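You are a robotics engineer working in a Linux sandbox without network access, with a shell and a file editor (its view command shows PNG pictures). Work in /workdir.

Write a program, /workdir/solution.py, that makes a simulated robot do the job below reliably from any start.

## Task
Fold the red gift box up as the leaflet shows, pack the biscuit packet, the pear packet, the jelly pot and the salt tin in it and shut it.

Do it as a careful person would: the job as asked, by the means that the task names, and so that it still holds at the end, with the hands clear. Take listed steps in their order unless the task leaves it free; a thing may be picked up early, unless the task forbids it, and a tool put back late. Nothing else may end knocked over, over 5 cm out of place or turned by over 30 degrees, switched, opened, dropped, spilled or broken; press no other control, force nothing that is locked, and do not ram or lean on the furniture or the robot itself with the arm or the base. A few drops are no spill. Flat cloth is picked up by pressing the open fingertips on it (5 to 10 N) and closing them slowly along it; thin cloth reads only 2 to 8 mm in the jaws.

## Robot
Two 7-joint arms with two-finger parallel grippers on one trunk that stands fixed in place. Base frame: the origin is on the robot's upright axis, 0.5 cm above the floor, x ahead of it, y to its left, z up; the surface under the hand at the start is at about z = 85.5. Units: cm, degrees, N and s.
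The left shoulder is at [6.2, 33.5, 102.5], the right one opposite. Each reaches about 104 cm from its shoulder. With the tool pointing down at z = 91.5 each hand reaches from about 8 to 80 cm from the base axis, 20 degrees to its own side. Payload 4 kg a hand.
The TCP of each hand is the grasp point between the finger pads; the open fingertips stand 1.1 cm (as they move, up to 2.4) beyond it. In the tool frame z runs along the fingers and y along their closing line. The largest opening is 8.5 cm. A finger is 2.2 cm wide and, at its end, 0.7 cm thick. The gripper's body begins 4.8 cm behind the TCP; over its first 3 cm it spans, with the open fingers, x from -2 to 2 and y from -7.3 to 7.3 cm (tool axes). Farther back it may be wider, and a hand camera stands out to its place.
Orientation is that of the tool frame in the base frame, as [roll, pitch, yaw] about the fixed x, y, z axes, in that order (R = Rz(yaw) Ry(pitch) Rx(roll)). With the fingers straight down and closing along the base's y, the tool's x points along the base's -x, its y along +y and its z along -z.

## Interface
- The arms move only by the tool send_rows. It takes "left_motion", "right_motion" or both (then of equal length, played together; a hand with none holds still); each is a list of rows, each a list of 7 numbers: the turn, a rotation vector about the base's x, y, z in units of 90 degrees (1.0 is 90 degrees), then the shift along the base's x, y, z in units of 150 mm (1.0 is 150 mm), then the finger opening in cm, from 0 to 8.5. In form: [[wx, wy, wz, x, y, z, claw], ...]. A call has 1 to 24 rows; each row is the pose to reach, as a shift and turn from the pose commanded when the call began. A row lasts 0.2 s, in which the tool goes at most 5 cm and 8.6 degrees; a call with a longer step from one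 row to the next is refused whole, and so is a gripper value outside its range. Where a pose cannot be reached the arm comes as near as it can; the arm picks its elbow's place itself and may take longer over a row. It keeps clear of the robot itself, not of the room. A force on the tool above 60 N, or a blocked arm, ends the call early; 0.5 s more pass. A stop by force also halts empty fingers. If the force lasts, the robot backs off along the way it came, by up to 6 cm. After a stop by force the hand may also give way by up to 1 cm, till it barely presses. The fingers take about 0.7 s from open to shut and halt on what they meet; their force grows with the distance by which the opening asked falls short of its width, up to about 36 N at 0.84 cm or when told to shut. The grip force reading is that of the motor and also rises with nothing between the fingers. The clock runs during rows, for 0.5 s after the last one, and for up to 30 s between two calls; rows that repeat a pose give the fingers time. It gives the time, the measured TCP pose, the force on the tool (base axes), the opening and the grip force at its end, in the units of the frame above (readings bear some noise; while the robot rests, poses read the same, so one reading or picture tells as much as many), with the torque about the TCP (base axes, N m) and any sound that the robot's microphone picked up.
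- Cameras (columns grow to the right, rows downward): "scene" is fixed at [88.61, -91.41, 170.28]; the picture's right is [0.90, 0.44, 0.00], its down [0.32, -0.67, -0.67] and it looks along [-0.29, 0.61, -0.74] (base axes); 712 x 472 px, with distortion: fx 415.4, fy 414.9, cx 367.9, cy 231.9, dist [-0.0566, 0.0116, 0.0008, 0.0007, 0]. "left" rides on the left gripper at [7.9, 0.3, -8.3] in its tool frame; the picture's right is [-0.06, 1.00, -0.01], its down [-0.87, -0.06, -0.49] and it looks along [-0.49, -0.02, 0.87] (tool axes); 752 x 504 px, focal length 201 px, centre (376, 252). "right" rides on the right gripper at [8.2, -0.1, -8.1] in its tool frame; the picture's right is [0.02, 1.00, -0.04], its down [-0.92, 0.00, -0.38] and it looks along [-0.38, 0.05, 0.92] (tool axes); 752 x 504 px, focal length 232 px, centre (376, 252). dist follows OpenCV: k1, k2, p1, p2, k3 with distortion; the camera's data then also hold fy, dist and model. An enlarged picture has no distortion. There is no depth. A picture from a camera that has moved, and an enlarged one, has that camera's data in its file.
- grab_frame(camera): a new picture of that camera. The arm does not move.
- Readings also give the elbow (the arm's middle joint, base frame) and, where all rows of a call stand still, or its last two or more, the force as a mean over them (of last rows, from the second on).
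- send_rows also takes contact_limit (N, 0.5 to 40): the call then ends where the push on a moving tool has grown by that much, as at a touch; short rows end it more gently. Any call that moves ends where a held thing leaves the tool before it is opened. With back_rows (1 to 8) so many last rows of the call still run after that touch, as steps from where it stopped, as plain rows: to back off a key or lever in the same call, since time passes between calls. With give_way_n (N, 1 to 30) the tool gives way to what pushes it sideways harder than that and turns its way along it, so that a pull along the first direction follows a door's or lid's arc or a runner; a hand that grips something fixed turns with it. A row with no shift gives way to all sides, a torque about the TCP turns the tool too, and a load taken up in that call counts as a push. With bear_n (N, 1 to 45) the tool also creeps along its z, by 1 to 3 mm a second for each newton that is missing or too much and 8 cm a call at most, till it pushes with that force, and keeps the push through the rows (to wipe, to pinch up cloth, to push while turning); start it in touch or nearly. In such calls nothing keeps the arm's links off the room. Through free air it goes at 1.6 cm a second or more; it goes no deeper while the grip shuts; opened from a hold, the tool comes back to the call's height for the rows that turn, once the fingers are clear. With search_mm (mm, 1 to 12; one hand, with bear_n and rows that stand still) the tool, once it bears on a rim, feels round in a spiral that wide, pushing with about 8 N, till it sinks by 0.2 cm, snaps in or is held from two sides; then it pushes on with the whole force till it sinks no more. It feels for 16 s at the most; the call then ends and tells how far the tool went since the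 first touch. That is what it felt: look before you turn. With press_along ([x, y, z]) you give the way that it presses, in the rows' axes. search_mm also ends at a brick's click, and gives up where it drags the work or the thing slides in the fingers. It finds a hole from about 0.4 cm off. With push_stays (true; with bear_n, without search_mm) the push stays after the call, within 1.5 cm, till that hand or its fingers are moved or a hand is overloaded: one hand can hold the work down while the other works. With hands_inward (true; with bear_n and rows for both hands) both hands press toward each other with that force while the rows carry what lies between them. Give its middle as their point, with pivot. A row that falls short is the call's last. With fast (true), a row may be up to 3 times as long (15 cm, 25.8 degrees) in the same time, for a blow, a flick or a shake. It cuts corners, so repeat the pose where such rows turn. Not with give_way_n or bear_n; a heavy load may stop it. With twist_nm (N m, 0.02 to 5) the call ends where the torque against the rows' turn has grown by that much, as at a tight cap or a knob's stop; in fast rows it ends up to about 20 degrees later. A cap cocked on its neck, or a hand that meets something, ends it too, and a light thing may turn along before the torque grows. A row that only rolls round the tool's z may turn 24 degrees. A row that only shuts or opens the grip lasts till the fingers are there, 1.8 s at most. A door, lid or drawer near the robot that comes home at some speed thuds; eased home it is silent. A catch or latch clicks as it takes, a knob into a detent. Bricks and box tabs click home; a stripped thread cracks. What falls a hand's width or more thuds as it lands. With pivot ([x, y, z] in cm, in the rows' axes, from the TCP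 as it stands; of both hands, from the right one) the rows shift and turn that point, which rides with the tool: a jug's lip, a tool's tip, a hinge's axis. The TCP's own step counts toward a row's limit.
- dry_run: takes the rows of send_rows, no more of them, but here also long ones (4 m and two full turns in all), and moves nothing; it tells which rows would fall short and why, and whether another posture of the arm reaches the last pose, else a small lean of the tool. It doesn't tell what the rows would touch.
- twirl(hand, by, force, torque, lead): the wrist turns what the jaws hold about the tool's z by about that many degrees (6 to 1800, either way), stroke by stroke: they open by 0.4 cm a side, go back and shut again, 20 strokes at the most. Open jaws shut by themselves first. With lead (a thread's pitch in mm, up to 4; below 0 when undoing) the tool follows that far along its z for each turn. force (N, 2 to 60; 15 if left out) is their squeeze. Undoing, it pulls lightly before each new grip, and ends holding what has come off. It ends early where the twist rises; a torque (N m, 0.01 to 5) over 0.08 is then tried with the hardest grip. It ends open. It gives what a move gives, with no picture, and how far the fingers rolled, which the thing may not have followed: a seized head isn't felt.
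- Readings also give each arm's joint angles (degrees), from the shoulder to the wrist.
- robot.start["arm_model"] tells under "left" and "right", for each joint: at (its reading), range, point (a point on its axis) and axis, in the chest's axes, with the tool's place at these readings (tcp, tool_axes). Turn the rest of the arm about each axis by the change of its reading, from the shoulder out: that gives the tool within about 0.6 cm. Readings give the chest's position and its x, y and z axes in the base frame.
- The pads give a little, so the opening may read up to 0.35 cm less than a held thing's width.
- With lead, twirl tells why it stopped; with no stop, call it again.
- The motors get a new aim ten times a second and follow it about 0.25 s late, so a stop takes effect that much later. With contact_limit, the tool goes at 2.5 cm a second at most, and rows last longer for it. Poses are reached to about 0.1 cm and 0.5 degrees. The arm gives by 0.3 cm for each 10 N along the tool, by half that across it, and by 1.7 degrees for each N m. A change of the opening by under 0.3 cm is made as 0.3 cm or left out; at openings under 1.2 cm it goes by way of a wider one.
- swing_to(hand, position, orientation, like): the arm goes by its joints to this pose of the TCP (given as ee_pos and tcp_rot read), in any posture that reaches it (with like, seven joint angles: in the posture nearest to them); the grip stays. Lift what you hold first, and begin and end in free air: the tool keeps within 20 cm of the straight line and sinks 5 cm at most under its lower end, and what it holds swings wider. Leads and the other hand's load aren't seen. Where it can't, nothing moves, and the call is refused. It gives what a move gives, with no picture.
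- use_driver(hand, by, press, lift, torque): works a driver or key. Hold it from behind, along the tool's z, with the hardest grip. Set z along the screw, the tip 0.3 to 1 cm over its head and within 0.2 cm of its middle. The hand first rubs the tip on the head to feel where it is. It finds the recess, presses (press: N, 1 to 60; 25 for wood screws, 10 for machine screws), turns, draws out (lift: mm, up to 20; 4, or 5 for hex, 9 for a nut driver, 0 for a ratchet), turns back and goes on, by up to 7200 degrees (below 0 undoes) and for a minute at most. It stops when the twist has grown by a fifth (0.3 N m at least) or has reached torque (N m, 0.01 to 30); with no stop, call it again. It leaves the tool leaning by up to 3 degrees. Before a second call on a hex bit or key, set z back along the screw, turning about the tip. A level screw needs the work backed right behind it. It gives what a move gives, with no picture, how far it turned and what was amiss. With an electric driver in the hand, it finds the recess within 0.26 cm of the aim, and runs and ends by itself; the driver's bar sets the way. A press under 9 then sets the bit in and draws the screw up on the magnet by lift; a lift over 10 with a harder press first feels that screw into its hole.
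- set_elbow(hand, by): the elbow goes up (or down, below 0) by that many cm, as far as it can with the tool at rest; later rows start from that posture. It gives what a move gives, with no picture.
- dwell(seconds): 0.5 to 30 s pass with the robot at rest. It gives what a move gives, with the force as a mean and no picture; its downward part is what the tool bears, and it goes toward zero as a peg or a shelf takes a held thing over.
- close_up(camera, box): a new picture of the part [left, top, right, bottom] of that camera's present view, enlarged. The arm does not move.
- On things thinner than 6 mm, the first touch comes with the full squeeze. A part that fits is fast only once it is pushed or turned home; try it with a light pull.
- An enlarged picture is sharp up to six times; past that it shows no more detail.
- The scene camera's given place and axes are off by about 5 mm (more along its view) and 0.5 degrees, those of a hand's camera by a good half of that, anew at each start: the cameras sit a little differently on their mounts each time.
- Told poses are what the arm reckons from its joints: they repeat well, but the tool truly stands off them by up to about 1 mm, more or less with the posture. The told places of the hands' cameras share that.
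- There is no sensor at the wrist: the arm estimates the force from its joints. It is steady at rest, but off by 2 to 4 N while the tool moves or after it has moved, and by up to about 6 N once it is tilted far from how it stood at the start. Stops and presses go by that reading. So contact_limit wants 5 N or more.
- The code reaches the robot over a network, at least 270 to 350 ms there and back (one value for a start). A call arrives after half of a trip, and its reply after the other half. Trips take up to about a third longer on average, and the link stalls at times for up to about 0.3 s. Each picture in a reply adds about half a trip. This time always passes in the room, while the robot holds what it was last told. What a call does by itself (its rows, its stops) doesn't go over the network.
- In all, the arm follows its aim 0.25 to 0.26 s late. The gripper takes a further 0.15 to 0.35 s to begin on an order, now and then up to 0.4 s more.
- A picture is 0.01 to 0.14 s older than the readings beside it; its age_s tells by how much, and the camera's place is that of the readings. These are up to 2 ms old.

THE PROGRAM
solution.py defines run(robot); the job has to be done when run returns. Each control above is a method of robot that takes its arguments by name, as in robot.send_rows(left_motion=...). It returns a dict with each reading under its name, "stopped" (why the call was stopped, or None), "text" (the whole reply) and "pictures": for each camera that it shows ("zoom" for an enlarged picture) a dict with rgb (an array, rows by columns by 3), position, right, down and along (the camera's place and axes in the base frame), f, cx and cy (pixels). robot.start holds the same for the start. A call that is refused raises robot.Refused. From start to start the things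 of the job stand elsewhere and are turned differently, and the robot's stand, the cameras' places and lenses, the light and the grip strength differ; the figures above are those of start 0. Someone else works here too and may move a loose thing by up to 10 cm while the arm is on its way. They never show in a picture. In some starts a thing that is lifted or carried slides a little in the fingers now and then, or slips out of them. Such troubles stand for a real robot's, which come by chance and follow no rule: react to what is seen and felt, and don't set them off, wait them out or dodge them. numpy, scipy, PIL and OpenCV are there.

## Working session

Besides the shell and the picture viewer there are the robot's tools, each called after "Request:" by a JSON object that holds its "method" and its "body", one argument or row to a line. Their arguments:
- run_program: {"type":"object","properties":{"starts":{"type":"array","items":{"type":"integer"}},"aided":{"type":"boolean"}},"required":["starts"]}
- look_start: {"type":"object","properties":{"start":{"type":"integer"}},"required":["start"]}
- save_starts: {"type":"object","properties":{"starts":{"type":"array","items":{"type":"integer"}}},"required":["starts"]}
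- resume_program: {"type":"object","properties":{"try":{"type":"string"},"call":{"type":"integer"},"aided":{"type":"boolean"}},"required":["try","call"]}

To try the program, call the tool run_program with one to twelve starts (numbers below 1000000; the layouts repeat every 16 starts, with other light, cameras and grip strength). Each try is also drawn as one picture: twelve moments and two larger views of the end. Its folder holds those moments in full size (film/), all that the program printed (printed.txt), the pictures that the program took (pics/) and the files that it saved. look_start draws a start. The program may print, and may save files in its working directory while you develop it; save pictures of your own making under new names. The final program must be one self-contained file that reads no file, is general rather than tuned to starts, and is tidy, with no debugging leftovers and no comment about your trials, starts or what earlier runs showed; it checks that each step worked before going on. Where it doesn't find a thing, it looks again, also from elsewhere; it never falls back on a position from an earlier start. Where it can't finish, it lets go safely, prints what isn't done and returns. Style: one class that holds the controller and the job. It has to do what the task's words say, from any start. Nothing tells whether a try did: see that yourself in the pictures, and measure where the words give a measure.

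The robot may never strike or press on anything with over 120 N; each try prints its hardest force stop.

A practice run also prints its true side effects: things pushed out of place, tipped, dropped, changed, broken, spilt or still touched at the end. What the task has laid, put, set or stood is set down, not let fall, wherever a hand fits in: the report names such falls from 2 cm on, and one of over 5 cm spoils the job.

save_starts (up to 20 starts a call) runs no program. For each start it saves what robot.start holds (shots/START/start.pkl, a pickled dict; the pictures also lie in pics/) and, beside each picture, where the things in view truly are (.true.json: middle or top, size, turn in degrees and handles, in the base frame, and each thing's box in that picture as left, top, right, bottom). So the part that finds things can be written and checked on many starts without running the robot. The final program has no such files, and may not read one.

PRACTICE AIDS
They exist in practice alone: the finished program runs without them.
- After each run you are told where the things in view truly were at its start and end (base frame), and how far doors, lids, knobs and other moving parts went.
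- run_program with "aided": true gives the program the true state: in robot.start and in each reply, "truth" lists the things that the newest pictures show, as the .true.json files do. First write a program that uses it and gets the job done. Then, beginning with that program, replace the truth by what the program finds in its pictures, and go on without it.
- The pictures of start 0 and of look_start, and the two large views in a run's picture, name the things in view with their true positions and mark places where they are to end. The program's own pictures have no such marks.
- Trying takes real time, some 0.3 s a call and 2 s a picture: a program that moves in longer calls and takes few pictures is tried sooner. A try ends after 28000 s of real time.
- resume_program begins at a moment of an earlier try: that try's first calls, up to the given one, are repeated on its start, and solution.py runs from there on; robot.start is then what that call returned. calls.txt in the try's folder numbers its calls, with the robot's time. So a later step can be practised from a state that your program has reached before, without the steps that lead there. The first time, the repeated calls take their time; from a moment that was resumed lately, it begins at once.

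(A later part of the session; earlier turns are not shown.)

```bash
cd /workdir && for d in runs/068*; do echo $d $(wc -l < $d/log.txt) $(tail -1 $d/log.txt | cut -c1-120) $(cat $d/printed.txt | head -c 200); done; ls -la --time-style=full-iso runs/068_start97
```

```text
runs/068_start113 89 81 raise_back/grip r[6.9,-9.9,2.8] F[-2,0,0] g0.19 D56 J[10,41,22,81,-20,85,-8]
runs/068_start115 91 83 let_go/ease l[-1.0,4.2,0.9] F[0,-2,7] g0.0 D70 J[34,67,-7,36,-33,72,-69] box[-0.2,-0.2,0.7]t0
runs/068_start129 78 71 raise_back/turn_back r[5.3,-9.8,2.8] F[2,-1,6] g0.2 D30 J[75,20,62,137,19,10,-60] BW=67
runs/068_start130 79 72 raise_back/turn_back r[5.1,-9.8,2.7] F[2,0,-1] g0.2 D28 J[41,9,39,140,-14,2,3] FW=87 BW=63 box[-0.1,0.1,-1.9]t0
runs/068_start131 93 85 park/travel l[-8.0,24.0,16.0] F[1,1,-1] g0.0 D61 J[19,34,-19,68,-3,58,29]
runs/068_start138 92 84 raise_back/let_go l[-1.5,6.3,9.3] F[0,0,-2] g0.0 D67 J[27,51,-3,50,-33,81,-73] FW=87
runs/068_start139 75 68 pin/press l[-0.6,3.9,0.8] F[2,-2,11] g0.0 D54 J[50,42,-3,86,-22,17,-137]
runs/068_start140 68 LOOK [0.15, -0.07, -0.37] moved [-0.1, 0.0, 0.1] [('RBE', 88, 89.7)]
runs/068_start142 79 72 raise_back/turn_back r[5.4,-9.9,3.0] F[1,0,1] g0.2 D32 J[15,21,26,132,-10,-11,-6] BW=56 box[-0.3,0.1,-0.4]t0
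runs/068_start146 79 72 raise_back/turn_back r[5.3,-9.8,2.8] F[4,0,3] g0.19 D27 J[40,10,38,141,-14,-2,3] BW=68
runs/068_start97 80 73 raise_back/turn_back r[6.7,-9.8,2.8] F[1,-3,3] g0.21 D46 J[23,25,26,104,-14,55,-15] BW=32
runs/068_start98 76 69 raise_back/travel r[11.4,-9.8,6.4] F[0,-1,2] g6.02 D67 J[9,57,32,48,-22,115,8]
total 104
drwxr-xr-x   4 agent agent  4096 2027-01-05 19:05:46.561206567 +0000 .
drwxr-xr-x 144 agent agent  4096 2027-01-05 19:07:12.977209725 +0000 ..
drwxr-xr-x   2 agent agent  4096 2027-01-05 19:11:59.744039080 +0000 .link
-rw-r--r--   1 agent agent  5434 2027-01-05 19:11:59.738087710 +0000 log.txt
drwxr-xr-x   2 agent agent  4096 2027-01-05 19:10:54.491778129 +0000 pics
-rw-r--r--   1 agent agent     0 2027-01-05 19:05:46.196260655 +0000 printed.txt
-rw-r--r--   1 agent agent 79852 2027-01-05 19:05:45.904092742 +0000 solution.py
```

Request:
{"method": "run_program", "body": {
  "starts": [145,161,177,162,178,194,147,163,154,158,155,156],
  "aided": true
}}

```text
start 145: the program ran to its end; ended at 1026 s after 457 calls; force stops 0; side effects: none; picture: runs/069_start145/film.png
truly, at the start (base frame, cm): red gift box middle [44.8, -17.8, 85.6], turned -115.0 degrees; biscuit packet middle [51.8, 12.4, 88.1], turned -133.0 degrees; red gift box inside top [45.2, -18.0, 85.7], turned -115.0 degrees; pear packet middle [52.6, 23.0, 88.0], turned 176.0 degrees; jelly pot middle [42.5, 24.2, 88.3], turned 106.0 degrees; salt tin middle [41.9, 13.4, 88.1], turned 12.0 degrees; serving board middle [49.1, 17.2, 86.1], turned -99.0 degrees; red gift box front wall middle [36.7, -14.0, 85.6], turned to 0.0 degrees (shut 90.0, open 0.0); red gift box right front ear middle [31.4, -25.3, 85.6], turned to -0.0 degrees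 (shut 90.0, open 0.0); red gift box left front ear middle [42.2, -2.7, 85.6], turned to -0.0 degrees (shut 90.0, open 0.0); juice glass middle [66.6, 18.7, 89.9], turned 114.0 degrees; red gift box right outer wall middle [39.2, -29.5, 85.6], turned to 0.0 degrees (shut 90.0, open 0.0); red gift box left outer wall middle [50.4, -6.1, 85.6], turned to 0.0 degrees (shut 90.0, open 0.0); red gift box left inner wall middle [53.1, -0.5, 85.6], turned to 0.0 degrees (shut 90.0, open 0.0); red gift box right wall top middle [37.9, -32.4, 85.6], turned to 0.0 degrees (shut 90.0, open 0.0); juice glass middle [65.5, 6.4, 89.9], turned 45.0 degrees
truly, at the end (base frame, cm): jelly pot middle [42.5, 24.2, 88.3], turned 106.0 degrees; serving board middle [49.1, 17.2, 86.1], turned -99.0 degrees; red gift box left wall top middle [51.8, -2.8, 91.4], turned to 90.5 degrees (shut 90.0, open 0.0); red gift box left outer wall middle [51.8, -2.5, 88.5], turned to 89.6 degrees (shut 90.0, open 0.0); red gift box left lid wing middle [51.6, -3.4, 89.0], turned to 91.9 degrees (shut 90.0, open 0.0); red gift box left inner wall middle [51.7, -3.0, 88.6], turned to 89.4 degrees (shut 90.0, open 0.0); juice glass middle [65.7, 6.8, 89.9], turned 38.0 degrees; red gift box right wall top middle [48.1, -22.2, 91.4], turned to 90.6 degrees (shut 90.0, open 0.0); juice glass middle [66.6, 18.7, 89.9], turned 114.0 degrees; red gift box right lid wing middle [48.1, -21.5, 89.0], turned to 90.5 degrees (shut 90.0, open 0.0); red gift box right outer wall middle [48.0, -22.4, 88.5], turned to 89.6 degrees (shut 90.0, open 0.0); red gift box right inner wall middle [48.1, -21.9, 88.6], turned to 89.7 degrees (shut 90.0, open 0.0); red gift box lid middle [50.0, -12.5, 91.2], turned to 91.5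 degrees (shut 90.0, open 0.0); red gift box front wall middle [43.9, -11.3, 88.5], turned to 89.4 degrees (shut 90.0, open 0.0); red gift box tuck flap middle [44.1, -11.4, 88.4], turned to 88.1 degrees (shut 90.0, open 0.0); red gift box back wall middle [55.9, -13.6, 88.5], turned to 90.5 degrees (shut 90.0, open 0.0)
truly, parts that move: red gift box front wall turns from 90 (shut) to 0 (open) degrees: 0 at the start, 0 to 150.1 on the way, 89.4 at the end; red gift box right front ear turns from 90 (shut) to 0 (open) degrees: -0 at the start, -27.7 to 146.5 on the way, 89.5 at the end; red gift box left front ear turns from 90 (shut) to 0 (open) degrees: -0 at the start, -27.7 to 148.8 on the way, 89.5 at the end; red gift box right outer wall turns from 90 (shut) to 0 (open) degrees: 0 at the start, 0 to 90.4 on the way, 89.6 at the end; red gift box left outer wall turns from 90 (shut) to 0 (open) degrees: 0 at the start, -22.7 to 90.4 on the way, 89.6 at the end; red gift box left inner wall turns from 90 (shut) to 0 (open) degrees: 0 at the start, -1.6 to 106.9 on the way, 89.4 at the end; red gift box right wall top turns from 90 (shut) to 0 (open) degrees: 0 at the start, 0 to 103.9 on the way, 90.6 at the end; red gift box left wall top turns from 90 (shut) to 0 (open) degrees: 0 at the start, -2.7 to 103.9 on the way, 90.5 at the end
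The box is folded, packed and shut.

start 161: the program ran to its end; ended at 920 s after 411 calls; force stops 0; side effects: none; picture: runs/069_start161/film.png
truly, at the start (base frame, cm): red gift box middle [44.8, -17.8, 85.6], turned -115.0 degrees; biscuit packet middle [51.8, 12.4, 88.1], turned -133.0 degrees; red gift box inside top [45.2, -18.0, 85.7], turned -115.0 degrees; pear packet middle [52.6, 23.0, 88.0], turned 176.0 degrees; jelly pot middle [42.5, 24.2, 88.3], turned 106.0 degrees; salt tin middle [41.9, 13.4, 88.1], turned 12.0 degrees; red gift box left outer wall middle [50.4, -6.1, 85.6], turned to 0.0 degrees (shut 90.0, open 0.0); red gift box front wall middle [36.7, -13.9, 85.6], turned to 0.0 degrees (shut 90.0, open 0.0); red gift box left front ear middle [42.2, -2.7, 85.6], turned to -0.0 degrees (shut 90.0, open 0.0); red gift box left wall top middle [51.7, -3.2, 85.6], turned to 0.0 degrees (shut 90.0, open 0.0); serving board middle [49.1, 17.2, 86.1], turned -99.0 degrees; red gift box back wall middle [53.0, -21.7, 85.6], turned to -0.0 degrees (shut 90.0, open 0.0); red gift box left inner wall middle [53.1, -0.4, 85.6], turned to 0.0 degrees (shut 90.0, open 0.0); red gift box left back ear middle [58.2, -10.3, 85.6], turned to 0.0 degrees (shut 90.0, open 0.0); red gift box right outer wall middle [39.2, -29.5, 85.6], turned to 0.0 degrees (shut 90.0, open 0.0); red gift box right front ear middle [31.4, -25.3, 85.6], turned to -0.0 degrees (shut 90.0, open 0.0)
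truly, at the end (base frame, cm): serving board middle [49.1, 17.2, 86.1], turned -99.0 degrees; red gift box left wall top middle [52.1, -3.3, 91.4], turned to 90.7 degrees (shut 90.0, open 0.0); red gift box left outer wall middle [52.1, -3.1, 88.5], turned to 89.6 degrees (shut 90.0, open 0.0); red gift box left inner wall middle [52.0, -3.6, 88.6], turned to 89.3 degrees (shut 90.0, open 0.0); red gift box left lid wing middle [51.9, -4.1, 89.0], turned to 94.9 degrees (shut 90.0, open 0.0); red gift box right wall top middle [50.2, -23.0, 91.4], turned to 91.1 degrees (shut 90.0, open 0.0); juice glass middle [66.2, 7.6, 89.9], turned 43.0 degrees; juice glass middle [66.6, 18.7, 89.9], turned 114.0 degrees; red gift box right lid wing middle [50.2, -22.3, 89.0], turned to 92.5 degrees (shut 90.0, open 0.0); red gift box right outer wall middle [50.2, -23.2, 88.5], turned to 89.6 degrees (shut 90.0, open 0.0); red gift box right inner wall middle [50.3, -22.8, 88.6], turned to 89.2 degrees (shut 90.0, open 0.0); red gift box lid middle [51.2, -13.2, 91.2], turned to 91.5 degrees (shut 90.0, open 0.0); red gift box front wall middle [45.1, -12.6, 88.5], turned to 89.5 degrees (shut 90.0, open 0.0); red gift box tuck flap middle [45.3, -12.6, 88.4], turned to 88.0 degrees (shut 90.0, open 0.0); red gift box back wall middle [57.2, -13.7, 88.5], turned to 90.5 degrees (shut 90.0, open 0.0); walnut middle [61.1, -49.6, 87.4], turned 137.0 degrees
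truly, parts that move: red gift box left outer wall turns from 90 (shut) to 0 (open) degrees: 0 at the start, -0.1 to 90.4 on the way, 89.6 at the end; red gift box front wall turns from 90 (shut) to 0 (open) degrees: 0 at the start, 0 to 151.3 on the way, 89.5 at the end; red gift box left front ear turns from 90 (shut) to 0 (open) degrees: -0 at the start, -33 to 149.3 on the way, 89.5 at the end; red gift box left wall top turns from 90 (shut) to 0 (open) degrees: 0 at the start, 0 to 103.5 on the way, 90.7 at the end; red gift box back wall turns from 90 (shut) to 0 (open) degrees: -0 at the start, -0 to 91.8 on the way, 90.5 at the end; red gift box left inner wall turns from 90 (shut) to 0 (open) degrees: 0 at the start, 0 to 106.9 on the way, 89.3 at the end; red gift box left back ear turns from 90 (shut) to 0 (open) degrees: 0 at the start, 0 to 150.3 on the way, 89.6 at the end; red gift box right outer wall turns from 90 (shut) to 0 (open) degrees: 0 at the start, 0 to 90.4 on the way, 89.6 at the end
The box is folded, packed and shut.

start 177: the program ran to its end; ended at 953 s after 411 calls; force stops 0; side effects: none; picture: runs/069_start177/film.png
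truly, at the start (base frame, cm): red gift box middle [44.8, -17.8, 85.6], turned -115.0 degrees; biscuit packet middle [51.8, 12.4, 88.1], turned -133.0 degrees; red gift box inside top [45.2, -18.0, 85.7], turned -115.0 degrees; pear packet middle [52.6, 23.0, 88.0], turned 176.0 degrees; jelly pot middle [42.5, 24.2, 88.3], turned 106.0 degrees; salt tin middle [41.9, 13.4, 88.1], turned 12.0 degrees; serving board middle [49.1, 17.2, 86.1], turned -99.0 degrees; red gift box front wall middle [36.7, -13.9, 85.6], turned to 0.0 degrees (shut 90.0, open 0.0); raclette cheese slice middle [44.7, 43.2, 86.3]; red gift box right front ear middle [31.4, -25.3, 85.6], turned to -0.0 degrees (shut 90.0, open 0.0); cheese plate middle [48.5, 42.8, 85.9], turned 84.0 degrees; red gift box left front ear middle [42.2, -2.7, 85.6], turned to -0.0 degrees (shut 90.0, open 0.0); raclette cheese slice middle [52.3, 42.4, 86.3]; red gift box right outer wall middle [39.2, -29.5, 85.6], turned to 0.0 degrees (shut 90.0, open 0.0); juice glass middle [66.6, 18.7, 89.9], turned 114.0 degrees; red gift box left outer wall middle [50.4, -6.1, 85.6], turned to 0.0 degrees (shut 90.0, open 0.0)
truly, at the end (base frame, cm): serving board middle [49.1, 17.2, 86.1], turned -99.0 degrees; red gift box left wall top middle [51.5, -4.3, 91.4], turned to 91.0 degrees (shut 90.0, open 0.0); red gift box left outer wall middle [51.5, -4.1, 88.5], turned to 89.6 degrees (shut 90.0, open 0.0); red gift box left lid wing middle [51.3, -5.0, 89.0], turned to 92.1 degrees (shut 90.0, open 0.0); red gift box left inner wall middle [51.5, -4.6, 88.6], turned to 88.8 degrees (shut 90.0, open 0.0); red gift box right wall top middle [47.9, -23.8, 91.4], turned to 90.0 degrees (shut 90.0, open 0.0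); juice glass middle [65.5, 6.7, 89.9], turned 39.0 degrees; juice glass middle [66.6, 18.7, 89.9], turned 114.0 degrees; red gift box right lid wing middle [48.0, -23.0, 89.0], turned to 92.9 degrees (shut 90.0, open 0.0); red gift box right outer wall middle [47.9, -24.0, 88.5], turned to 89.6 degrees (shut 90.0, open 0.0); red gift box right inner wall middle [48.0, -23.5, 88.6], turned to 90.3 degrees (shut 90.0, open 0.0); red gift box lid middle [49.8, -14.1, 91.2], turned to 91.5 degrees (shut 90.0, open 0.0); red gift box front wall middle [43.7, -12.9, 88.5], turned to 89.6 degrees (shut 90.0, open 0.0); red gift box tuck flap middle [43.9, -13.0, 88.4], turned to 88.0 degrees (shut 90.0, open 0.0); red gift box back wall middle [55.7, -15.1, 88.5], turned to 90.5 degrees (shut 90.0, open 0.0); walnut middle [61.1, -49.6, 87.4], turned 137.0 degrees
truly, parts that move: red gift box front wall turns from 90 (shut) to 0 (open) degrees: 0 at the start, 0 to 150.2 on the way, 89.6 at the end; red gift box right front ear turns from 90 (shut) to 0 (open) degrees: -0 at the start, -27.7 to 151.4 on the way, 89.5 at the end; red gift box left front ear turns from 90 (shut) to 0 (open) degrees: -0 at the start, -27.7 to 150 on the way, 89.5 at the end; red gift box right outer wall turns from 90 (shut) to 0 (open) degrees: 0 at the start, 0 to 90.4 on the way, 89.6 at the end; red gift box left outer wall turns from 90 (shut) to 0 (open) degrees: 0 at the start, -0.1 to 90.4 on the way, 89.6 at the end; red gift box right wall top turns from 90 (shut) to 0 (open) degrees: 0 at the start, 0 to 103.8 on the way, 90 at the end; red gift box back wall turns from 90 (shut) to 0 (open) degrees: -0 at the start, -0 to 91.8 on the way, 90.5 at the end; red gift box left wall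 top turns from 90 (shut) to 0 (open) degrees: 0 at the start, 0 to 103.8 on the way, 91 at the end
The box is folded, packed and shut.

start 162: the program ran to its end; ended at 1024 s after 432 calls; force stops 0; side effects: none; picture: runs/069_start162/film.png
truly, at the start (base frame, cm): red gift box middle [42.5, -22.0, 86.6], turned -99.0 degrees; biscuit packet middle [53.6, 4.9, 88.9], turned 146.0 degrees; red gift box inside top [42.9, -22.0, 86.7], turned -99.0 degrees; pear packet middle [44.0, 7.4, 88.9], turned 95.0 degrees; jelly pot middle [54.5, 16.2, 89.4], turned 53.0 degrees; salt tin middle [47.8, 19.1, 89.1], turned 7.0 degrees; serving board middle [50.8, 11.2, 87.1], turned 169.0 degrees; red gift box left inner wall middle [45.5, -3.0, 86.6], turned to 0.0 degrees (shut 90.0, open 0.0); juice glass middle [67.7, 16.5, 90.8], turned 104.0 degrees; red gift box left wall top middle [45.0, -6.0, 86.6], turned to 0.0 degrees (shut 90.0, open 0.0); juice glass middle [64.0, 1.9, 90.8], turned 73.0 degrees; raclette cheese slice middle [42.1, 41.2, 87.3]; raclette cheese slice middle [49.6, 40.5, 87.3]; cheese plate middle [45.9, 40.9, 86.9], turned 85.0 degrees; red gift box left outer wall middle [44.5, -9.1, 86.6], turned to 0.0 degrees (shut 90.0, open 0.0); red gift box left front ear middle [35.7, -8.2, 86.6], turned to -0.0 degrees (shut 90.0, open 0.0)
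truly, at the end (base frame, cm): juice glass middle [64.0, 1.9, 90.8], turned 73.0 degrees; serving board middle [50.8, 11.2, 87.1], turned 169.0 degrees; red gift box left wall top middle [49.9, -13.3, 92.4], turned to 90.5 degrees (shut 90.0, open 0.0); red gift box left outer wall middle [50.1, -13.1, 89.5], turned to 89.6 degrees (shut 90.0, open 0.0); red gift box left lid wing middle [49.5, -13.6, 90.0], turned to 88.2 degrees (shut 90.0, open 0.0); red gift box left inner wall middle [49.7, -13.4, 89.5], turned to 89.5 degrees (shut 90.0, open 0.0); red gift box right wall top middle [36.4, -27.7, 92.4], turned to 94.4 degrees (shut 90.0, open 0.0); juice glass middle [67.7, 16.5, 90.8], turned 104.0 degrees; red gift box right lid wing middle [36.8, -27.1, 90.0], turned to 92.2 degrees (shut 90.0, open 0.0); red gift box right outer wall middle [36.3, -27.8, 89.5], turned to 89.6 degrees (shut 90.0, open 0.0); red gift box right inner wall middle [36.6, -27.5, 89.5], turned to 85.8 degrees (shut 90.0, open 0.0); red gift box lid middle [43.2, -20.5, 92.2], turned to 91.4 degrees (shut 90.0, open 0.0); orange half middle [77.4, 5.8, 89.6], turned 85.0 degrees; red gift box front wall middle [38.7, -16.3, 89.4], turned to 89.5 degrees (shut 90.0, open 0.0); red gift box tuck flap middle [38.8, -16.4, 89.3], turned to 88.1 degrees (shut 90.0, open 0.0); red gift box back wall middle [47.6, -24.6, 89.5], turned to 90.6 degrees (shut 90.0, open 0.0)
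truly, parts that move: red gift box left inner wall turns from 90 (shut) to 0 (open) degrees: 0 at the start, -0.6 to 105.6 on the way, 89.5 at the end; red gift box left wall top turns from 90 (shut) to 0 (open) degrees: 0 at the start, -0.8 to 103.7 on the way, 90.5 at the end; red gift box left outer wall turns from 90 (shut) to 0 (open) degrees: 0 at the start, -2 to 90.4 on the way, 89.6 at the end; red gift box left front ear turns from 90 (shut) to 0 (open) degrees: -0 at the start, -27.7 to 150 on the way, 89.5 at the end; red gift box front wall turns from 90 (shut) to 0 (open) degrees: 0 at the start, 0 to 149.8 on the way, 89.5 at the end; red gift box left back ear turns from 90 (shut) to 0 (open) degrees: 0 at the start, 0 to 151.4 on the way, 89.5 at the end; red gift box back wall turns from 90 (shut) to 0 (open) degrees: -0 at the start, -0 to 91.8 on the way, 90.6 at the end; red gift box right front ear turns from 90 (shut) to 0 (open) degrees: -0 at the start, -27.7 to 153.1 on the way, 89.5 at the end
The box is folded, packed and shut.

start 178: the program ran to its end; ended at 926 s after 411 calls; force stops 0; side effects: none; picture: runs/069_start178/film.png
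truly, at the start (base frame, cm): red gift box middle [42.5, -22.0, 86.6], turned -99.0 degrees; biscuit packet middle [53.6, 4.9, 88.9], turned 146.0 degrees; red gift box inside top [42.9, -22.0, 86.7], turned -99.0 degrees; pear packet middle [44.0, 7.4, 88.9], turned 95.0 degrees; jelly pot middle [54.5, 16.2, 89.4], turned 53.0 degrees; salt tin middle [47.8, 19.1, 89.1], turned 7.0 degrees; red gift box front wall middle [33.6, -20.6, 86.6], turned to 0.0 degrees (shut 90.0, open 0.0); red gift box left front ear middle [35.7, -8.2, 86.6], turned to -0.0 degrees (shut 90.0, open 0.0); serving board middle [50.8, 11.2, 87.1], turned 169.0 degrees; red gift box left outer wall middle [44.5, -9.1, 86.6], turned to 0.0 degrees (shut 90.0, open 0.0); red gift box left wall top middle [45.0, -6.0, 86.6], turned to 0.0 degrees (shut 90.0, open 0.0); red gift box right front ear middle [31.8, -33.0, 86.6], turned to -0.0 degrees (shut 90.0, open 0.0); red gift box left inner wall middle [45.5, -3.0, 86.6], turned to 0.0 degrees (shut 90.0, open 0.0); red gift box back wall middle [51.4, -23.4, 86.6], turned to -0.0 degrees (shut 90.0, open 0.0); red gift box right outer wall middle [40.5, -34.8, 86.6], turned to 0.0 degrees (shut 90.0, open 0.0); red gift box left back ear middle [53.2, -11.0, 86.6], turned to 0.0 degrees (shut 90.0, open 0.0)
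truly, at the end (base frame, cm): juice glass middle [64.0, 1.9, 90.8], turned 73.0 degrees; serving board middle [50.8, 11.2, 87.1], turned 169.0 degrees; red gift box left wall top middle [50.4, -13.1, 92.4], turned to 91.8 degrees (shut 90.0, open 0.0); red gift box left outer wall middle [50.6, -12.9, 89.5], turned to 89.6 degrees (shut 90.0, open 0.0); red gift box left lid wing middle [49.8, -13.5, 90.0], turned to 93.3 degrees (shut 90.0, open 0.0); red gift box left inner wall middle [50.2, -13.3, 89.5], turned to 88.1 degrees (shut 90.0, open 0.0); juice glass middle [67.7, 16.5, 90.8], turned 104.0 degrees; red gift box right wall top middle [36.2, -26.9, 92.4], turned to 89.9 degrees (shut 90.0, open 0.0); red gift box right lid wing middle [36.7, -26.3, 90.0], turned to 93.5 degrees (shut 90.0, open 0.0); red gift box right outer wall middle [36.1, -27.0, 89.5], turned to 89.6 degrees (shut 90.0, open 0.0); red gift box right inner wall middle [36.4, -26.7, 89.5], turned to 90.4 degrees (shut 90.0, open 0.0); orange half middle [77.4, 5.8, 89.6], turned 85.0 degrees; red gift box lid middle [43.3, -20.0, 92.2], turned to 91.2 degrees (shut 90.0, open 0.0); red gift box front wall middle [39.1, -15.6, 89.4], turned to 89.7 degrees (shut 90.0, open 0.0); red gift box tuck flap middle [39.2, -15.7, 89.3], turned to 88.3 degrees (shut 90.0, open 0.0); red gift box back wall middle [47.5, -24.3, 89.5], turned to 90.8 degrees (shut 90.0, open 0.0)
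truly, parts that move: red gift box front wall turns from 90 (shut) to 0 (open) degrees: 0 at the start, 0 to 150.8 on the way, 89.7 at the end; red gift box left front ear turns from 90 (shut) to 0 (open) degrees: -0 at the start, -30.3 to 150 on the way, 89.5 at the end; red gift box left outer wall turns from 90 (shut) to 0 (open) degrees: 0 at the start, 0 to 90.5 on the way, 89.6 at the end; red gift box left wall top turns from 90 (shut) to 0 (open) degrees: 0 at the start, 0 to 103.6 on the way, 91.8 at the end; red gift box right front ear turns from 90 (shut) to 0 (open) degrees: -0 at the start, -30.3 to 148 on the way, 89.5 at the end; red gift box left inner wall turns from 90 (shut) to 0 (open) degrees: 0 at the start, 0 to 105.7 on the way, 88.1 at the end; red gift box back wall turns from 90 (shut) to 0 (open) degrees: -0 at the start, -0 to 91.8 on the way, 90.8 at the end; red gift box right outer wall turns from 90 (shut) to 0 (open) degrees: 0 at the start, 0 to 90.4 on the way, 89.6 at the end
The box is folded, packed and shut.

start 194: the program ran to its end; ended at 963 s after 427 calls; force stops 0; side effects: none; picture: runs/069_start194/film.png
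truly, at the start (base frame, cm): red gift box middle [42.5, -22.0, 86.6], turned -99.0 degrees; biscuit packet middle [53.6, 4.9, 88.9], turned 146.0 degrees; red gift box inside top [42.9, -22.0, 86.7], turned -99.0 degrees; pear packet middle [44.0, 7.4, 88.9], turned 95.0 degrees; jelly pot middle [54.5, 16.2, 89.4], turned 53.0 degrees; salt tin middle [47.8, 19.2, 89.1], turned 7.0 degrees; serving board middle [50.8, 11.2, 87.1], turned 169.0 degrees; red gift box front wall middle [33.7, -20.6, 86.6], turned to 0.0 degrees (shut 90.0, open 0.0); red gift box left front ear middle [35.7, -8.2, 86.6], turned to -0.0 degrees (shut 90.0, open 0.0); red gift box left inner wall middle [45.5, -3.0, 86.6], turned to 0.0 degrees (shut 90.0, open 0.0); red gift box left outer wall middle [44.5, -9.1, 86.6], turned to 0.0 degrees (shut 90.0, open 0.0); red gift box left wall top middle [45.0, -6.0, 86.6], turned to 0.0 degrees (shut 90.0, open 0.0); red gift box right front ear middle [31.8, -33.0, 86.6], turned to -0.0 degrees (shut 90.0, open 0.0); red gift box back wall middle [51.4, -23.4, 86.6], turned to -0.0 degrees (shut 90.0, open 0.0); red gift box left back ear middle [53.2, -10.9, 86.6], turned to 0.0 degrees (shut 90.0, open 0.0); red gift box right outer wall middle [40.5, -34.8, 86.6], turned to 0.0 degrees (shut 90.0, open 0.0)
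truly, at the end (base frame, cm): juice glass middle [64.0, 1.9, 90.8], turned 73.0 degrees; serving board middle [50.8, 11.2, 87.1], turned 169.0 degrees; red gift box left wall top middle [50.8, -12.9, 92.4], turned to 92.4 degrees (shut 90.0, open 0.0); red gift box left outer wall middle [50.9, -12.8, 89.5], turned to 89.6 degrees (shut 90.0, open 0.0); juice glass middle [67.7, 16.6, 90.8], turned 104.0 degrees; red gift box left lid wing middle [50.2, -13.3, 90.0], turned to 92.1 degrees (shut 90.0, open 0.0); red gift box left inner wall middle [50.6, -13.1, 89.5], turned to 87.6 degrees (shut 90.0, open 0.0); red gift box right wall top middle [36.6, -26.7, 92.4], turned to 90.9 degrees (shut 90.0, open 0.0); red gift box right lid wing middle [37.1, -26.1, 90.0], turned to 93.1 degrees (shut 90.0, open 0.0); red gift box right outer wall middle [36.5, -26.9, 89.5], turned to 89.6 degrees (shut 90.0, open 0.0); red gift box right inner wall middle [36.8, -26.5, 89.5], turned to 89.4 degrees (shut 90.0, open 0.0); orange half middle [77.4, 5.8, 89.6], turned 85.0 degrees; red gift box lid middle [43.7, -19.9, 92.2], turned to 91.4 degrees (shut 90.0, open 0.0); red gift box front wall middle [39.4, -15.4, 89.4], turned to 89.5 degrees (shut 90.0, open 0.0); red gift box tuck flap middle [39.6, -15.6, 89.3], turned to 88.1 degrees (shut 90.0, open 0.0); orange half middle [78.1, 13.9, 89.6], turned 85.0 degrees
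truly, parts that move: red gift box front wall turns from 90 (shut) to 0 (open) degrees: 0 at the start, 0 to 150.3 on the way, 89.5 at the end; red gift box left front ear turns from 90 (shut) to 0 (open) degrees: -0 at the start, -28 to 149.5 on the way, 89.5 at the end; red gift box left inner wall turns from 90 (shut) to 0 (open) degrees: 0 at the start, 0 to 107.2 on the way, 87.6 at the end; red gift box left outer wall turns from 90 (shut) to 0 (open) degrees: 0 at the start, -0.1 to 90.6 on the way, 89.6 at the end; red gift box left wall top turns from 90 (shut) to 0 (open) degrees: 0 at the start, 0 to 103.1 on the way, 92.4 at the end; red gift box right front ear turns from 90 (shut) to 0 (open) degrees: -0 at the start, -28 to 150.4 on the way, 89.5 at the end; red gift box back wall turns from 90 (shut) to 0 (open) degrees: -0 at the start, -0 to 91.8 on the way, 90.6 at the end; red gift box left back ear turns from 90 (shut) to 0 (open) degrees: 0 at the start, 0 to 150.1 on the way, 89.5 at the end
The box is folded, packed and shut.

start 147: the program ran to its end; ended at 929 s after 410 calls; force stops 0; side effects: none; picture: runs/069_start147/film.png
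truly, at the start (base frame, cm): red gift box middle [46.1, -26.4, 85.3], turned -127.0 degrees; biscuit packet middle [48.1, 15.7, 87.7], turned 84.0 degrees; red gift box inside top [46.4, -26.6, 85.4], turned -127.0 degrees; pear packet middle [40.2, 18.8, 87.7], turned -20.0 degrees; jelly pot middle [40.8, 8.8, 88.0], turned 2.0 degrees; salt tin middle [47.2, 7.8, 87.7], turned 45.0 degrees; red gift box front wall middle [38.9, -20.9, 85.3], turned to 0.0 degrees (shut 90.0, open 0.0); red gift box right front ear middle [31.4, -31.0, 85.3], turned to -0.0 degrees (shut 90.0, open 0.0); red gift box left front ear middle [46.6, -11.0, 85.3], turned to -0.0 degrees (shut 90.0, open 0.0); red gift box right outer wall middle [38.2, -36.7, 85.3], turned to 0.0 degrees (shut 90.0, open 0.0); serving board middle [44.2, 12.7, 85.8], turned 3.0 degrees; red gift box left outer wall middle [53.9, -16.0, 85.3], turned to 0.0 degrees (shut 90.0, open 0.0); red gift box back wall middle [53.2, -31.8, 85.3], turned to -0.0 degrees (shut 90.0, open 0.0); red gift box right wall top middle [36.3, -39.2, 85.3], turned to 0.0 degrees (shut 90.0, open 0.0); red gift box left wall top middle [55.8, -13.5, 85.3], turned to 0.0 degrees (shut 90.0, open 0.0); red gift box right back ear middle [45.5, -41.7, 85.3], turned to 0.0 degrees (shut 90.0, open 0.0)
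truly, at the end (base frame, cm): serving board middle [44.2, 12.7, 85.8], turned 3.0 degrees; juice glass middle [61.4, 11.3, 89.6], turned 91.0 degrees; red gift box left wall top middle [53.7, -9.1, 91.2], turned to 89.4 degrees (shut 90.0, open 0.0); juice glass middle [61.8, -0.8, 89.6], turned 78.0 degrees; red gift box right wall top middle [49.6, -28.4, 91.1], turned to 90.9 degrees (shut 90.0, open 0.0); red gift box left outer wall middle [53.8, -8.9, 88.3], turned to 89.6 degrees (shut 90.0, open 0.0); red gift box left inner wall middle [53.7, -9.4, 88.3], turned to 90.6 degrees (shut 90.0, open 0.0); red gift box left lid wing middle [53.5, -10.0, 88.8], turned to 95.8 degrees (shut 90.0, open 0.0); red gift box right lid wing middle [49.7, -27.7, 88.8], turned to 92.8 degrees (shut 90.0, open 0.0); red gift box right outer wall middle [49.5, -28.7, 88.3], turned to 89.6 degrees (shut 90.0, open 0.0); red gift box right inner wall middle [49.6, -28.2, 88.3], turned to 89.4 degrees (shut 90.0, open 0.0); red gift box lid middle [51.7, -18.8, 90.9], turned to 91.5 degrees (shut 90.0, open 0.0); red gift box front wall middle [45.7, -17.5, 88.2], turned to 89.5 degrees (shut 90.0, open 0.0); red gift box tuck flap middle [45.9, -17.6, 88.1], turned to 88.0 degrees (shut 90.0, open 0.0); red gift box back wall middle [57.6, -20.1, 88.3], turned to 90.5 degrees (shut 90.0, open 0.0); walnut middle [58.7, -55.6, 87.1], turned 139.0 degrees
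truly, parts that move: red gift box front wall turns from 90 (shut) to 0 (open) degrees: 0 at the start, 0 to 151.3 on the way, 89.5 at the end; red gift box right front ear turns from 90 (shut) to 0 (open) degrees: -0 at the start, -33.2 to 149.1 on the way, 89.5 at the end; red gift box left front ear turns from 90 (shut) to 0 (open) degrees: -0 at the start, -33.2 to 150.4 on the way, 89.5 at the end; red gift box right outer wall turns from 90 (shut) to 0 (open) degrees: 0 at the start, 0 to 90.4 on the way, 89.6 at the end; red gift box left outer wall turns from 90 (shut) to 0 (open) degrees: 0 at the start, 0 to 90.4 on the way, 89.6 at the end; red gift box back wall turns from 90 (shut) to 0 (open) degrees: -0 at the start, -0 to 91.8 on the way, 90.5 at the end; red gift box right wall top turns from 90 (shut) to 0 (open) degrees: 0 at the start, 0 to 103.9 on the way, 90.9 at the end; red gift box left wall top turns from 90 (shut) to 0 (open) degrees: 0 at the start, 0 to 103.4 on the way, 89.4 at the end
The box is folded, packed and shut.

start 163: the program ran to its end; ended at 940 s after 410 calls; force stops 0; side effects: none; picture: runs/069_start163/film.png
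truly, at the start (base frame, cm): red gift box middle [46.0, -26.4, 85.3], turned -127.0 degrees; biscuit packet middle [48.1, 15.7, 87.7], turned 84.0 degrees; red gift box inside top [46.4, -26.6, 85.4], turned -127.0 degrees; pear packet middle [40.2, 18.8, 87.7], turned -20.0 degrees; jelly pot middle [40.8, 8.8, 88.0], turned 2.0 degrees; salt tin middle [47.2, 7.8, 87.7], turned 45.0 degrees; red gift box front wall middle [38.9, -20.9, 85.3], turned to 0.0 degrees (shut 90.0, open 0.0); serving board middle [44.2, 12.7, 85.8], turned 3.0 degrees; red gift box right front ear middle [31.4, -31.0, 85.3], turned to -0.0 degrees (shut 90.0, open 0.0); red gift box left front ear middle [46.6, -11.0, 85.3], turned to -0.0 degrees (shut 90.0, open 0.0); red gift box right outer wall middle [38.2, -36.7, 85.3], turned to 0.0 degrees (shut 90.0, open 0.0); red gift box left outer wall middle [53.9, -16.0, 85.3], turned to 0.0 degrees (shut 90.0, open 0.0); red gift box back wall middle [53.2, -31.8, 85.3], turned to -0.0 degrees (shut 90.0, open 0.0); red gift box right wall top middle [36.3, -39.2, 85.3], turned to 0.0 degrees (shut 90.0, open 0.0); red gift box left wall top middle [55.8, -13.5, 85.3], turned to 0.0 degrees (shut 90.0, open 0.0); red gift box right back ear middle [45.5, -41.7, 85.3], turned to 0.0 degrees (shut 90.0, open 0.0)
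truly, at the end (base frame, cm): serving board middle [44.2, 12.7, 85.8], turned 3.0 degrees; juice glass middle [61.4, 11.2, 89.6], turned 91.0 degrees; red gift box left wall top middle [54.1, -8.9, 91.1], turned to 91.5 degrees (shut 90.0, open 0.0); juice glass middle [61.9, -0.7, 89.6], turned 77.0 degrees; red gift box right wall top middle [50.0, -28.2, 91.1], turned to 90.9 degrees (shut 90.0, open 0.0); red gift box left outer wall middle [54.2, -8.7, 88.3], turned to 89.6 degrees (shut 90.0, open 0.0); red gift box left lid wing middle [53.9, -9.5, 88.8], turned to 91.7 degrees (shut 90.0, open 0.0); red gift box left inner wall middle [54.1, -9.1, 88.3], turned to 88.5 degrees (shut 90.0, open 0.0); red gift box right lid wing middle [50.0, -27.5, 88.8], turned to 91.8 degrees (shut 90.0, open 0.0); red gift box right outer wall middle [49.9, -28.4, 88.3], turned to 89.6 degrees (shut 90.0, open 0.0); red gift box right inner wall middle [50.0, -28.0, 88.3], turned to 89.4 degrees (shut 90.0, open 0.0); red gift box lid middle [52.1, -18.6, 90.9], turned to 91.5 degrees (shut 90.0, open 0.0); red gift box front wall middle [46.1, -17.3, 88.2], turned to 89.6 degrees (shut 90.0, open 0.0); red gift box tuck flap middle [46.3, -17.3, 88.1], turned to 88.0 degrees (shut 90.0, open 0.0); red gift box back wall middle [58.0, -19.8, 88.3], turned to 90.5 degrees (shut 90.0, open 0.0); orange half middle [75.3, 1.4, 88.3], turned 86.0 degrees
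truly, parts that move: red gift box front wall turns from 90 (shut) to 0 (open) degrees: 0 at the start, 0 to 150.9 on the way, 89.6 at the end; red gift box right front ear turns from 90 (shut) to 0 (open) degrees: -0 at the start, -30.9 to 150.7 on the way, 89.5 at the end; red gift box left front ear turns from 90 (shut) to 0 (open) degrees: -0 at the start, -30.9 to 153 on the way, 89.5 at the end; red gift box right outer wall turns from 90 (shut) to 0 (open) degrees: 0 at the start, 0 to 90.4 on the way, 89.6 at the end; red gift box left outer wall turns from 90 (shut) to 0 (open) degrees: 0 at the start, 0 to 90.4 on the way, 89.6 at the end; red gift box back wall turns from 90 (shut) to 0 (open) degrees: -0 at the start, -0 to 91.8 on the way, 90.5 at the end; red gift box right wall top turns from 90 (shut) to 0 (open) degrees: 0 at the start, 0 to 103.6 on the way, 90.9 at the end; red gift box left wall top turns from 90 (shut) to 0 (open) degrees: 0 at the start, 0 to 102.6 on the way, 91.5 at the end
The box is folded, packed and shut.

start 154: the program ran to its end; ended at 940 s after 409 calls; force stops 0; side effects: none; picture: runs/069_start154/film.png
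truly, at the start (base frame, cm): red gift box middle [49.6, -19.5, 86.0], turned -122.0 degrees; biscuit packet middle [55.8, 22.8, 88.3], turned -122.0 degrees; red gift box inside top [50.0, -19.7, 86.1], turned -122.0 degrees; pear packet middle [52.1, 14.1, 88.3], turned 145.0 degrees; jelly pot middle [46.6, 22.7, 88.7], turned 173.0 degrees; salt tin middle [44.6, 16.8, 88.4], turned 17.0 degrees; red gift box front wall middle [42.0, -14.8, 86.0], turned to 0.0 degrees (shut 90.0, open 0.0); red gift box right front ear middle [35.5, -25.5, 86.0], turned to -0.0 degrees (shut 90.0, open 0.0); serving board middle [49.5, 19.5, 86.5], turned -101.0 degrees; red gift box right outer wall middle [42.8, -30.5, 86.0], turned to 0.0 degrees (shut 90.0, open 0.0); red gift box right wall top middle [41.2, -33.2, 86.0], turned to 0.0 degrees (shut 90.0, open 0.0); red gift box back wall middle [57.3, -24.2, 86.0], turned to -0.0 degrees (shut 90.0, open 0.0); red gift box right inner wall middle [39.5, -35.8, 86.0], turned to 0.0 degrees (shut 90.0, open 0.0); red gift box left front ear middle [48.7, -4.2, 86.0], turned to -0.0 degrees (shut 90.0, open 0.0); red gift box right back ear middle [50.6, -34.8, 86.0], turned to 0.0 degrees (shut 90.0, open 0.0); raclette cheese slice middle [45.5, 41.5, 86.7]
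truly, at the end (base frame, cm): serving board middle [49.5, 19.5, 86.5], turned -101.0 degrees; red gift box left wall top middle [52.3, -2.9, 91.8], turned to 90.2 degrees (shut 90.0, open 0.0); red gift box left outer wall middle [52.3, -2.7, 88.9], turned to 89.6 degrees (shut 90.0, open 0.0); red gift box left inner wall middle [52.3, -3.1, 89.0], turned to 89.8 degrees (shut 90.0, open 0.0); red gift box left lid wing middle [52.2, -3.7, 89.4], turned to 95.0 degrees (shut 90.0, open 0.0); red gift box right wall top middle [52.2, -22.6, 91.8], turned to 90.1 degrees (shut 90.0, open 0.0); red gift box right lid wing middle [52.2, -21.8, 89.4], turned to 94.7 degrees (shut 90.0, open 0.0); red gift box right outer wall middle [52.2, -22.9, 88.9], turned to 89.6 degrees (shut 90.0, open 0.0); red gift box right inner wall middle [52.2, -22.4, 89.0], turned to 90.2 degrees (shut 90.0, open 0.0); juice glass middle [70.4, 11.2, 90.2], turned 99.0 degrees; juice glass middle [68.8, 2.8, 90.2], turned 61.0 degrees; red gift box lid middle [52.3, -12.8, 91.6], turned to 91.5 degrees (shut 90.0, open 0.0); red gift box front wall middle [46.1, -12.7, 88.9], turned to 89.4 degrees (shut 90.0, open 0.0); red gift box tuck flap middle [46.3, -12.7, 88.8], turned to 88.1 degrees (shut 90.0, open 0.0); red gift box back wall middle [58.3, -12.8, 88.9], turned to 90.5 degrees (shut 90.0, open 0.0); walnut middle [62.3, -51.3, 87.8], turned 137.0 degrees
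truly, parts that move: red gift box front wall turns from 90 (shut) to 0 (open) degrees: 0 at the start, 0 to 150.6 on the way, 89.4 at the end; red gift box right front ear turns from 90 (shut) to 0 (open) degrees: -0 at the start, -29.4 to 151.5 on the way, 89.5 at the end; red gift box right outer wall turns from 90 (shut) to 0 (open) degrees: 0 at the start, 0 to 90.4 on the way, 89.6 at the end; red gift box right wall top turns from 90 (shut) to 0 (open) degrees: 0 at the start, 0 to 103.8 on the way, 90.1 at the end; red gift box back wall turns from 90 (shut) to 0 (open) degrees: -0 at the start, -0 to 91.8 on the way, 90.5 at the end; red gift box right inner wall turns from 90 (shut) to 0 (open) degrees: 0 at the start, 0 to 106.9 on the way, 90.2 at the end; red gift box left front ear turns from 90 (shut) to 0 (open) degrees: -0 at the start, -29.4 to 148.5 on the way, 89.5 at the end; red gift box right back ear turns from 90 (shut) to 0 (open) degrees: 0 at the start, 0 to 154.2 on the way, 89.6 at the end
The box is folded, packed and shut.

start 158: the program ran to its end; ended at 933 s after 419 calls; force stops 0; side effects: none; picture: runs/069_start158/film.png
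truly, at the start (base frame, cm): red gift box middle [54.8, -33.6, 86.7], turned -114.0 degrees; biscuit packet middle [51.1, 11.8, 89.0], turned 42.0 degrees; red gift box inside top [55.1, -33.8, 86.8], turned -114.0 degrees; pear packet middle [57.1, 8.6, 89.1], turned -123.0 degrees; jelly pot middle [53.1, -0.1, 89.5], turned -129.0 degrees; salt tin middle [45.0, 1.3, 89.2], turned -50.0 degrees; red gift box front wall middle [46.6, -30.0, 86.7], turned to 0.0 degrees (shut 90.0, open 0.0); red gift box right front ear middle [41.6, -41.5, 86.7], turned to -0.0 degrees (shut 90.0, open 0.0); red gift box right outer wall middle [49.5, -45.5, 86.7], turned to 0.0 degrees (shut 90.0, open 0.0); red gift box left front ear middle [51.8, -18.6, 86.7], turned to -0.0 degrees (shut 90.0, open 0.0); red gift box right wall top middle [48.2, -48.4, 86.7], turned to 0.0 degrees (shut 90.0, open 0.0); red gift box right inner wall middle [47.0, -51.2, 86.7], turned to 0.0 degrees (shut 90.0, open 0.0); red gift box left outer wall middle [60.1, -21.8, 86.7], turned to 0.0 degrees (shut 90.0, open 0.0); red gift box back wall middle [63.0, -37.3, 86.7], turned to -0.0 degrees (shut 90.0, open 0.0); red gift box right back ear middle [57.8, -48.7, 86.7], turned to 0.0 degrees (shut 90.0, open 0.0); serving board middle [51.9, 4.6, 87.2], turned -20.0 degrees
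truly, at the end (base frame, cm): juice glass middle [73.2, 3.9, 91.0], turned 93.0 degrees; juice glass middle [71.8, -7.3, 91.0], turned 98.0 degrees; red gift box left wall top middle [63.0, -15.3, 92.5], turned to 91.1 degrees (shut 90.0, open 0.0); red gift box left outer wall middle [63.2, -15.2, 89.7], turned to 89.6 degrees (shut 90.0, open 0.0); red gift box left lid wing middle [62.5, -15.8, 90.2], turned to 92.5 degrees (shut 90.0, open 0.0); red gift box left inner wall middle [62.8, -15.5, 89.7], turned to 88.9 degrees (shut 90.0, open 0.0); orange half middle [84.0, 0.1, 89.7], turned 85.0 degrees; serving board middle [51.9, 4.6, 87.2], turned -20.0 degrees; red gift box right wall top middle [49.2, -29.4, 92.6], turned to 89.2 degrees (shut 90.0, open 0.0); orange half middle [83.3, -8.1, 89.7], turned 85.0 degrees; breakfast board middle [83.9, -1.1, 87.3], turned 85.0 degrees; orange half middle [84.7, 8.3, 89.7], turned 85.0 degrees; red gift box right lid wing middle [49.7, -28.8, 90.2], turned to 93.2 degrees (shut 90.0, open 0.0); red gift box right outer wall middle [49.1, -29.6, 89.7], turned to 89.6 degrees (shut 90.0, open 0.0); red gift box right inner wall middle [49.4, -29.3, 89.7], turned to 91.1 degrees (shut 90.0, open 0.0); red gift box lid middle [56.2, -22.4, 92.3], turned to 91.4 degrees (shut 90.0, open 0.0)
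truly, parts that move: red gift box front wall turns from 90 (shut) to 0 (open) degrees: 0 at the start, 0 to 151.4 on the way, 89.4 at the end; red gift box right front ear turns from 90 (shut) to 0 (open) degrees: -0 at the start, -33.5 to 150 on the way, 89.5 at the end; red gift box right outer wall turns from 90 (shut) to 0 (open) degrees: 0 at the start, 0 to 90.4 on the way, 89.6 at the end; red gift box left front ear turns from 90 (shut) to 0 (open) degrees: -0 at the start, -33.5 to 150 on the way, 89.5 at the end; red gift box right wall top turns from 90 (shut) to 0 (open) degrees: 0 at the start, 0 to 103.6 on the way, 89.2 at the end; red gift box right inner wall turns from 90 (shut) to 0 (open) degrees: 0 at the start, 0 to 106.5 on the way, 91.1 at the end; red gift box left outer wall turns from 90 (shut) to 0 (open) degrees: 0 at the start, -0.1 to 90.4 on the way, 89.6 at the end; red gift box back wall turns from 90 (shut) to 0 (open) degrees: -0 at the start, -0 to 91.8 on the way, 90.6 at the end
The box is folded, packed and shut.

start 155: the program ran to its end; ended at 939 s after 414 calls; force stops 0; side effects: none; picture: runs/069_start155/film.png
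truly, at the start (base frame, cm): red gift box middle [48.5, -30.5, 86.4], turned -67.0 degrees; biscuit packet middle [47.3, 15.3, 89.0], turned -75.0 degrees; red gift box inside top [48.9, -30.4, 86.5], turned -67.0 degrees; pear packet middle [49.0, 7.6, 88.8], turned 12.0 degrees; jelly pot middle [37.2, 15.0, 89.2], turned 94.0 degrees; salt tin middle [37.3, 3.6, 88.9], turned -84.0 degrees; red gift box left front ear middle [35.6, -22.3, 86.4], turned to -0.0 degrees (shut 90.0, open 0.0); serving board middle [42.5, 11.2, 87.0], turned -79.0 degrees; red gift box left wall top middle [42.3, -15.6, 86.4], turned to 0.0 degrees (shut 90.0, open 0.0); red gift box left inner wall middle [41.2, -12.8, 86.4], turned to 0.0 degrees (shut 90.0, open 0.0); red gift box left outer wall middle [43.5, -18.5, 86.4], turned to 0.0 degrees (shut 90.0, open 0.0); red gift box front wall middle [40.2, -33.9, 86.4], turned to 0.0 degrees (shut 90.0, open 0.0); raclette cheese slice middle [36.3, 33.2, 87.2]; red gift box left back ear middle [51.9, -15.5, 86.4], turned to 0.0 degrees (shut 90.0, open 0.0); cheese plate middle [40.1, 33.1, 86.8], turned 89.0 degrees; raclette cheese slice middle [43.9, 33.0, 87.2]
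truly, at the end (base frame, cm): serving board middle [42.5, 11.2, 87.0], turned -79.0 degrees; juice glass middle [63.4, 12.4, 90.7], turned 99.0 degrees; juice glass middle [62.0, -3.9, 90.7], turned 83.0 degrees; red gift box left wall top middle [51.9, -11.4, 92.2], turned to 93.6 degrees (shut 90.0, open 0.0); red gift box left outer wall middle [52.0, -11.2, 89.4], turned to 89.6 degrees (shut 90.0, open 0.0); red gift box left lid wing middle [51.5, -12.0, 89.9], turned to 91.6 degrees (shut 90.0, open 0.0); red gift box left inner wall middle [51.7, -11.6, 89.4], turned to 86.0 degrees (shut 90.0, open 0.0); red gift box right wall top middle [43.1, -29.1, 92.2], turned to 90.8 degrees (shut 90.0, open 0.0); red gift box right lid wing middle [43.3, -28.5, 89.9], turned to 90.3 degrees (shut 90.0, open 0.0); red gift box right outer wall middle [43.0, -29.3, 89.4], turned to 89.6 degrees (shut 90.0, open 0.0); red gift box right inner wall middle [43.2, -28.9, 89.4], turned to 89.5 degrees (shut 90.0, open 0.0); orange half middle [74.2, 8.4, 89.5], turned 89.0 degrees; red gift box lid middle [47.5, -20.3, 92.0], turned to 91.5 degrees (shut 90.0, open 0.0); orange half middle [74.0, 0.0, 89.5], turned 89.0 degrees; red gift box front wall middle [42.0, -17.5, 89.3], turned to 89.3 degrees (shut 90.0, open 0.0); red gift box tuck flap middle [42.2, -17.6, 89.2], turned to 88.0 degrees (shut 90.0, open 0.0)
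truly, parts that move: red gift box left front ear turns from 90 (shut) to 0 (open) degrees: -0 at the start, -37.7 to 150.3 on the way, 89.5 at the end; red gift box left wall top turns from 90 (shut) to 0 (open) degrees: 0 at the start, 0 to 103.4 on the way, 93.6 at the end; red gift box left inner wall turns from 90 (shut) to 0 (open) degrees: 0 at the start, 0 to 105.8 on the way, 86 at the end; red gift box left outer wall turns from 90 (shut) to 0 (open) degrees: 0 at the start, 0 to 90.4 on the way, 89.6 at the end; red gift box front wall turns from 90 (shut) to 0 (open) degrees: 0 at the start, 0 to 152.2 on the way, 89.3 at the end; red gift box left back ear turns from 90 (shut) to 0 (open) degrees: 0 at the start, 0 to 150.6 on the way, 89.5 at the end; red gift box right front ear turns from 90 (shut) to 0 (open) degrees: -0 at the start, -37.7 to 149.2 on the way, 89.5 at the end; red gift box right outer wall turns from 90 (shut) to 0 (open) degrees: 0 at the start, 0 to 90.4 on the way, 89.6 at the end
The box is folded, packed and shut.

start 156: the program ran to its end; ended at 957 s after 410 calls; force stops 0; side effects: none; picture: runs/069_start156/film.png
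truly, at the start (base frame, cm): red gift box middle [46.3, -19.7, 86.2], turned -86.0 degrees; biscuit packet middle [40.4, 19.9, 88.7], turned 139.0 degrees; red gift box inside top [46.7, -19.7, 86.3], turned -86.0 degrees; pear packet middle [40.0, 10.1, 88.4], turned 7.0 degrees; jelly pot middle [48.8, 9.9, 89.0], turned 89.0 degrees; salt tin middle [49.5, 17.2, 88.7], turned 173.0 degrees; red gift box front wall middle [37.4, -20.3, 86.2], turned to 0.0 degrees (shut 90.0, open 0.0); red gift box left outer wall middle [45.5, -6.8, 86.2], turned to 0.0 degrees (shut 90.0, open 0.0); red gift box left front ear middle [36.7, -7.8, 86.2], turned to -0.0 degrees (shut 90.0, open 0.0); red gift box back wall middle [55.3, -19.2, 86.2], turned to -0.0 degrees (shut 90.0, open 0.0); serving board middle [44.6, 14.1, 86.7], turned 82.0 degrees; red gift box left wall top middle [45.3, -3.6, 86.2], turned to 0.0 degrees (shut 90.0, open 0.0); red gift box right front ear middle [38.3, -32.8, 86.2], turned to -0.0 degrees (shut 90.0, open 0.0); red gift box right outer wall middle [47.1, -32.7, 86.2], turned to 0.0 degrees (shut 90.0, open 0.0); red gift box left back ear middle [54.4, -6.7, 86.2], turned to 0.0 degrees (shut 90.0, open 0.0); red gift box left inner wall middle [45.1, -0.6, 86.2], turned to 0.0 degrees (shut 90.0, open 0.0)
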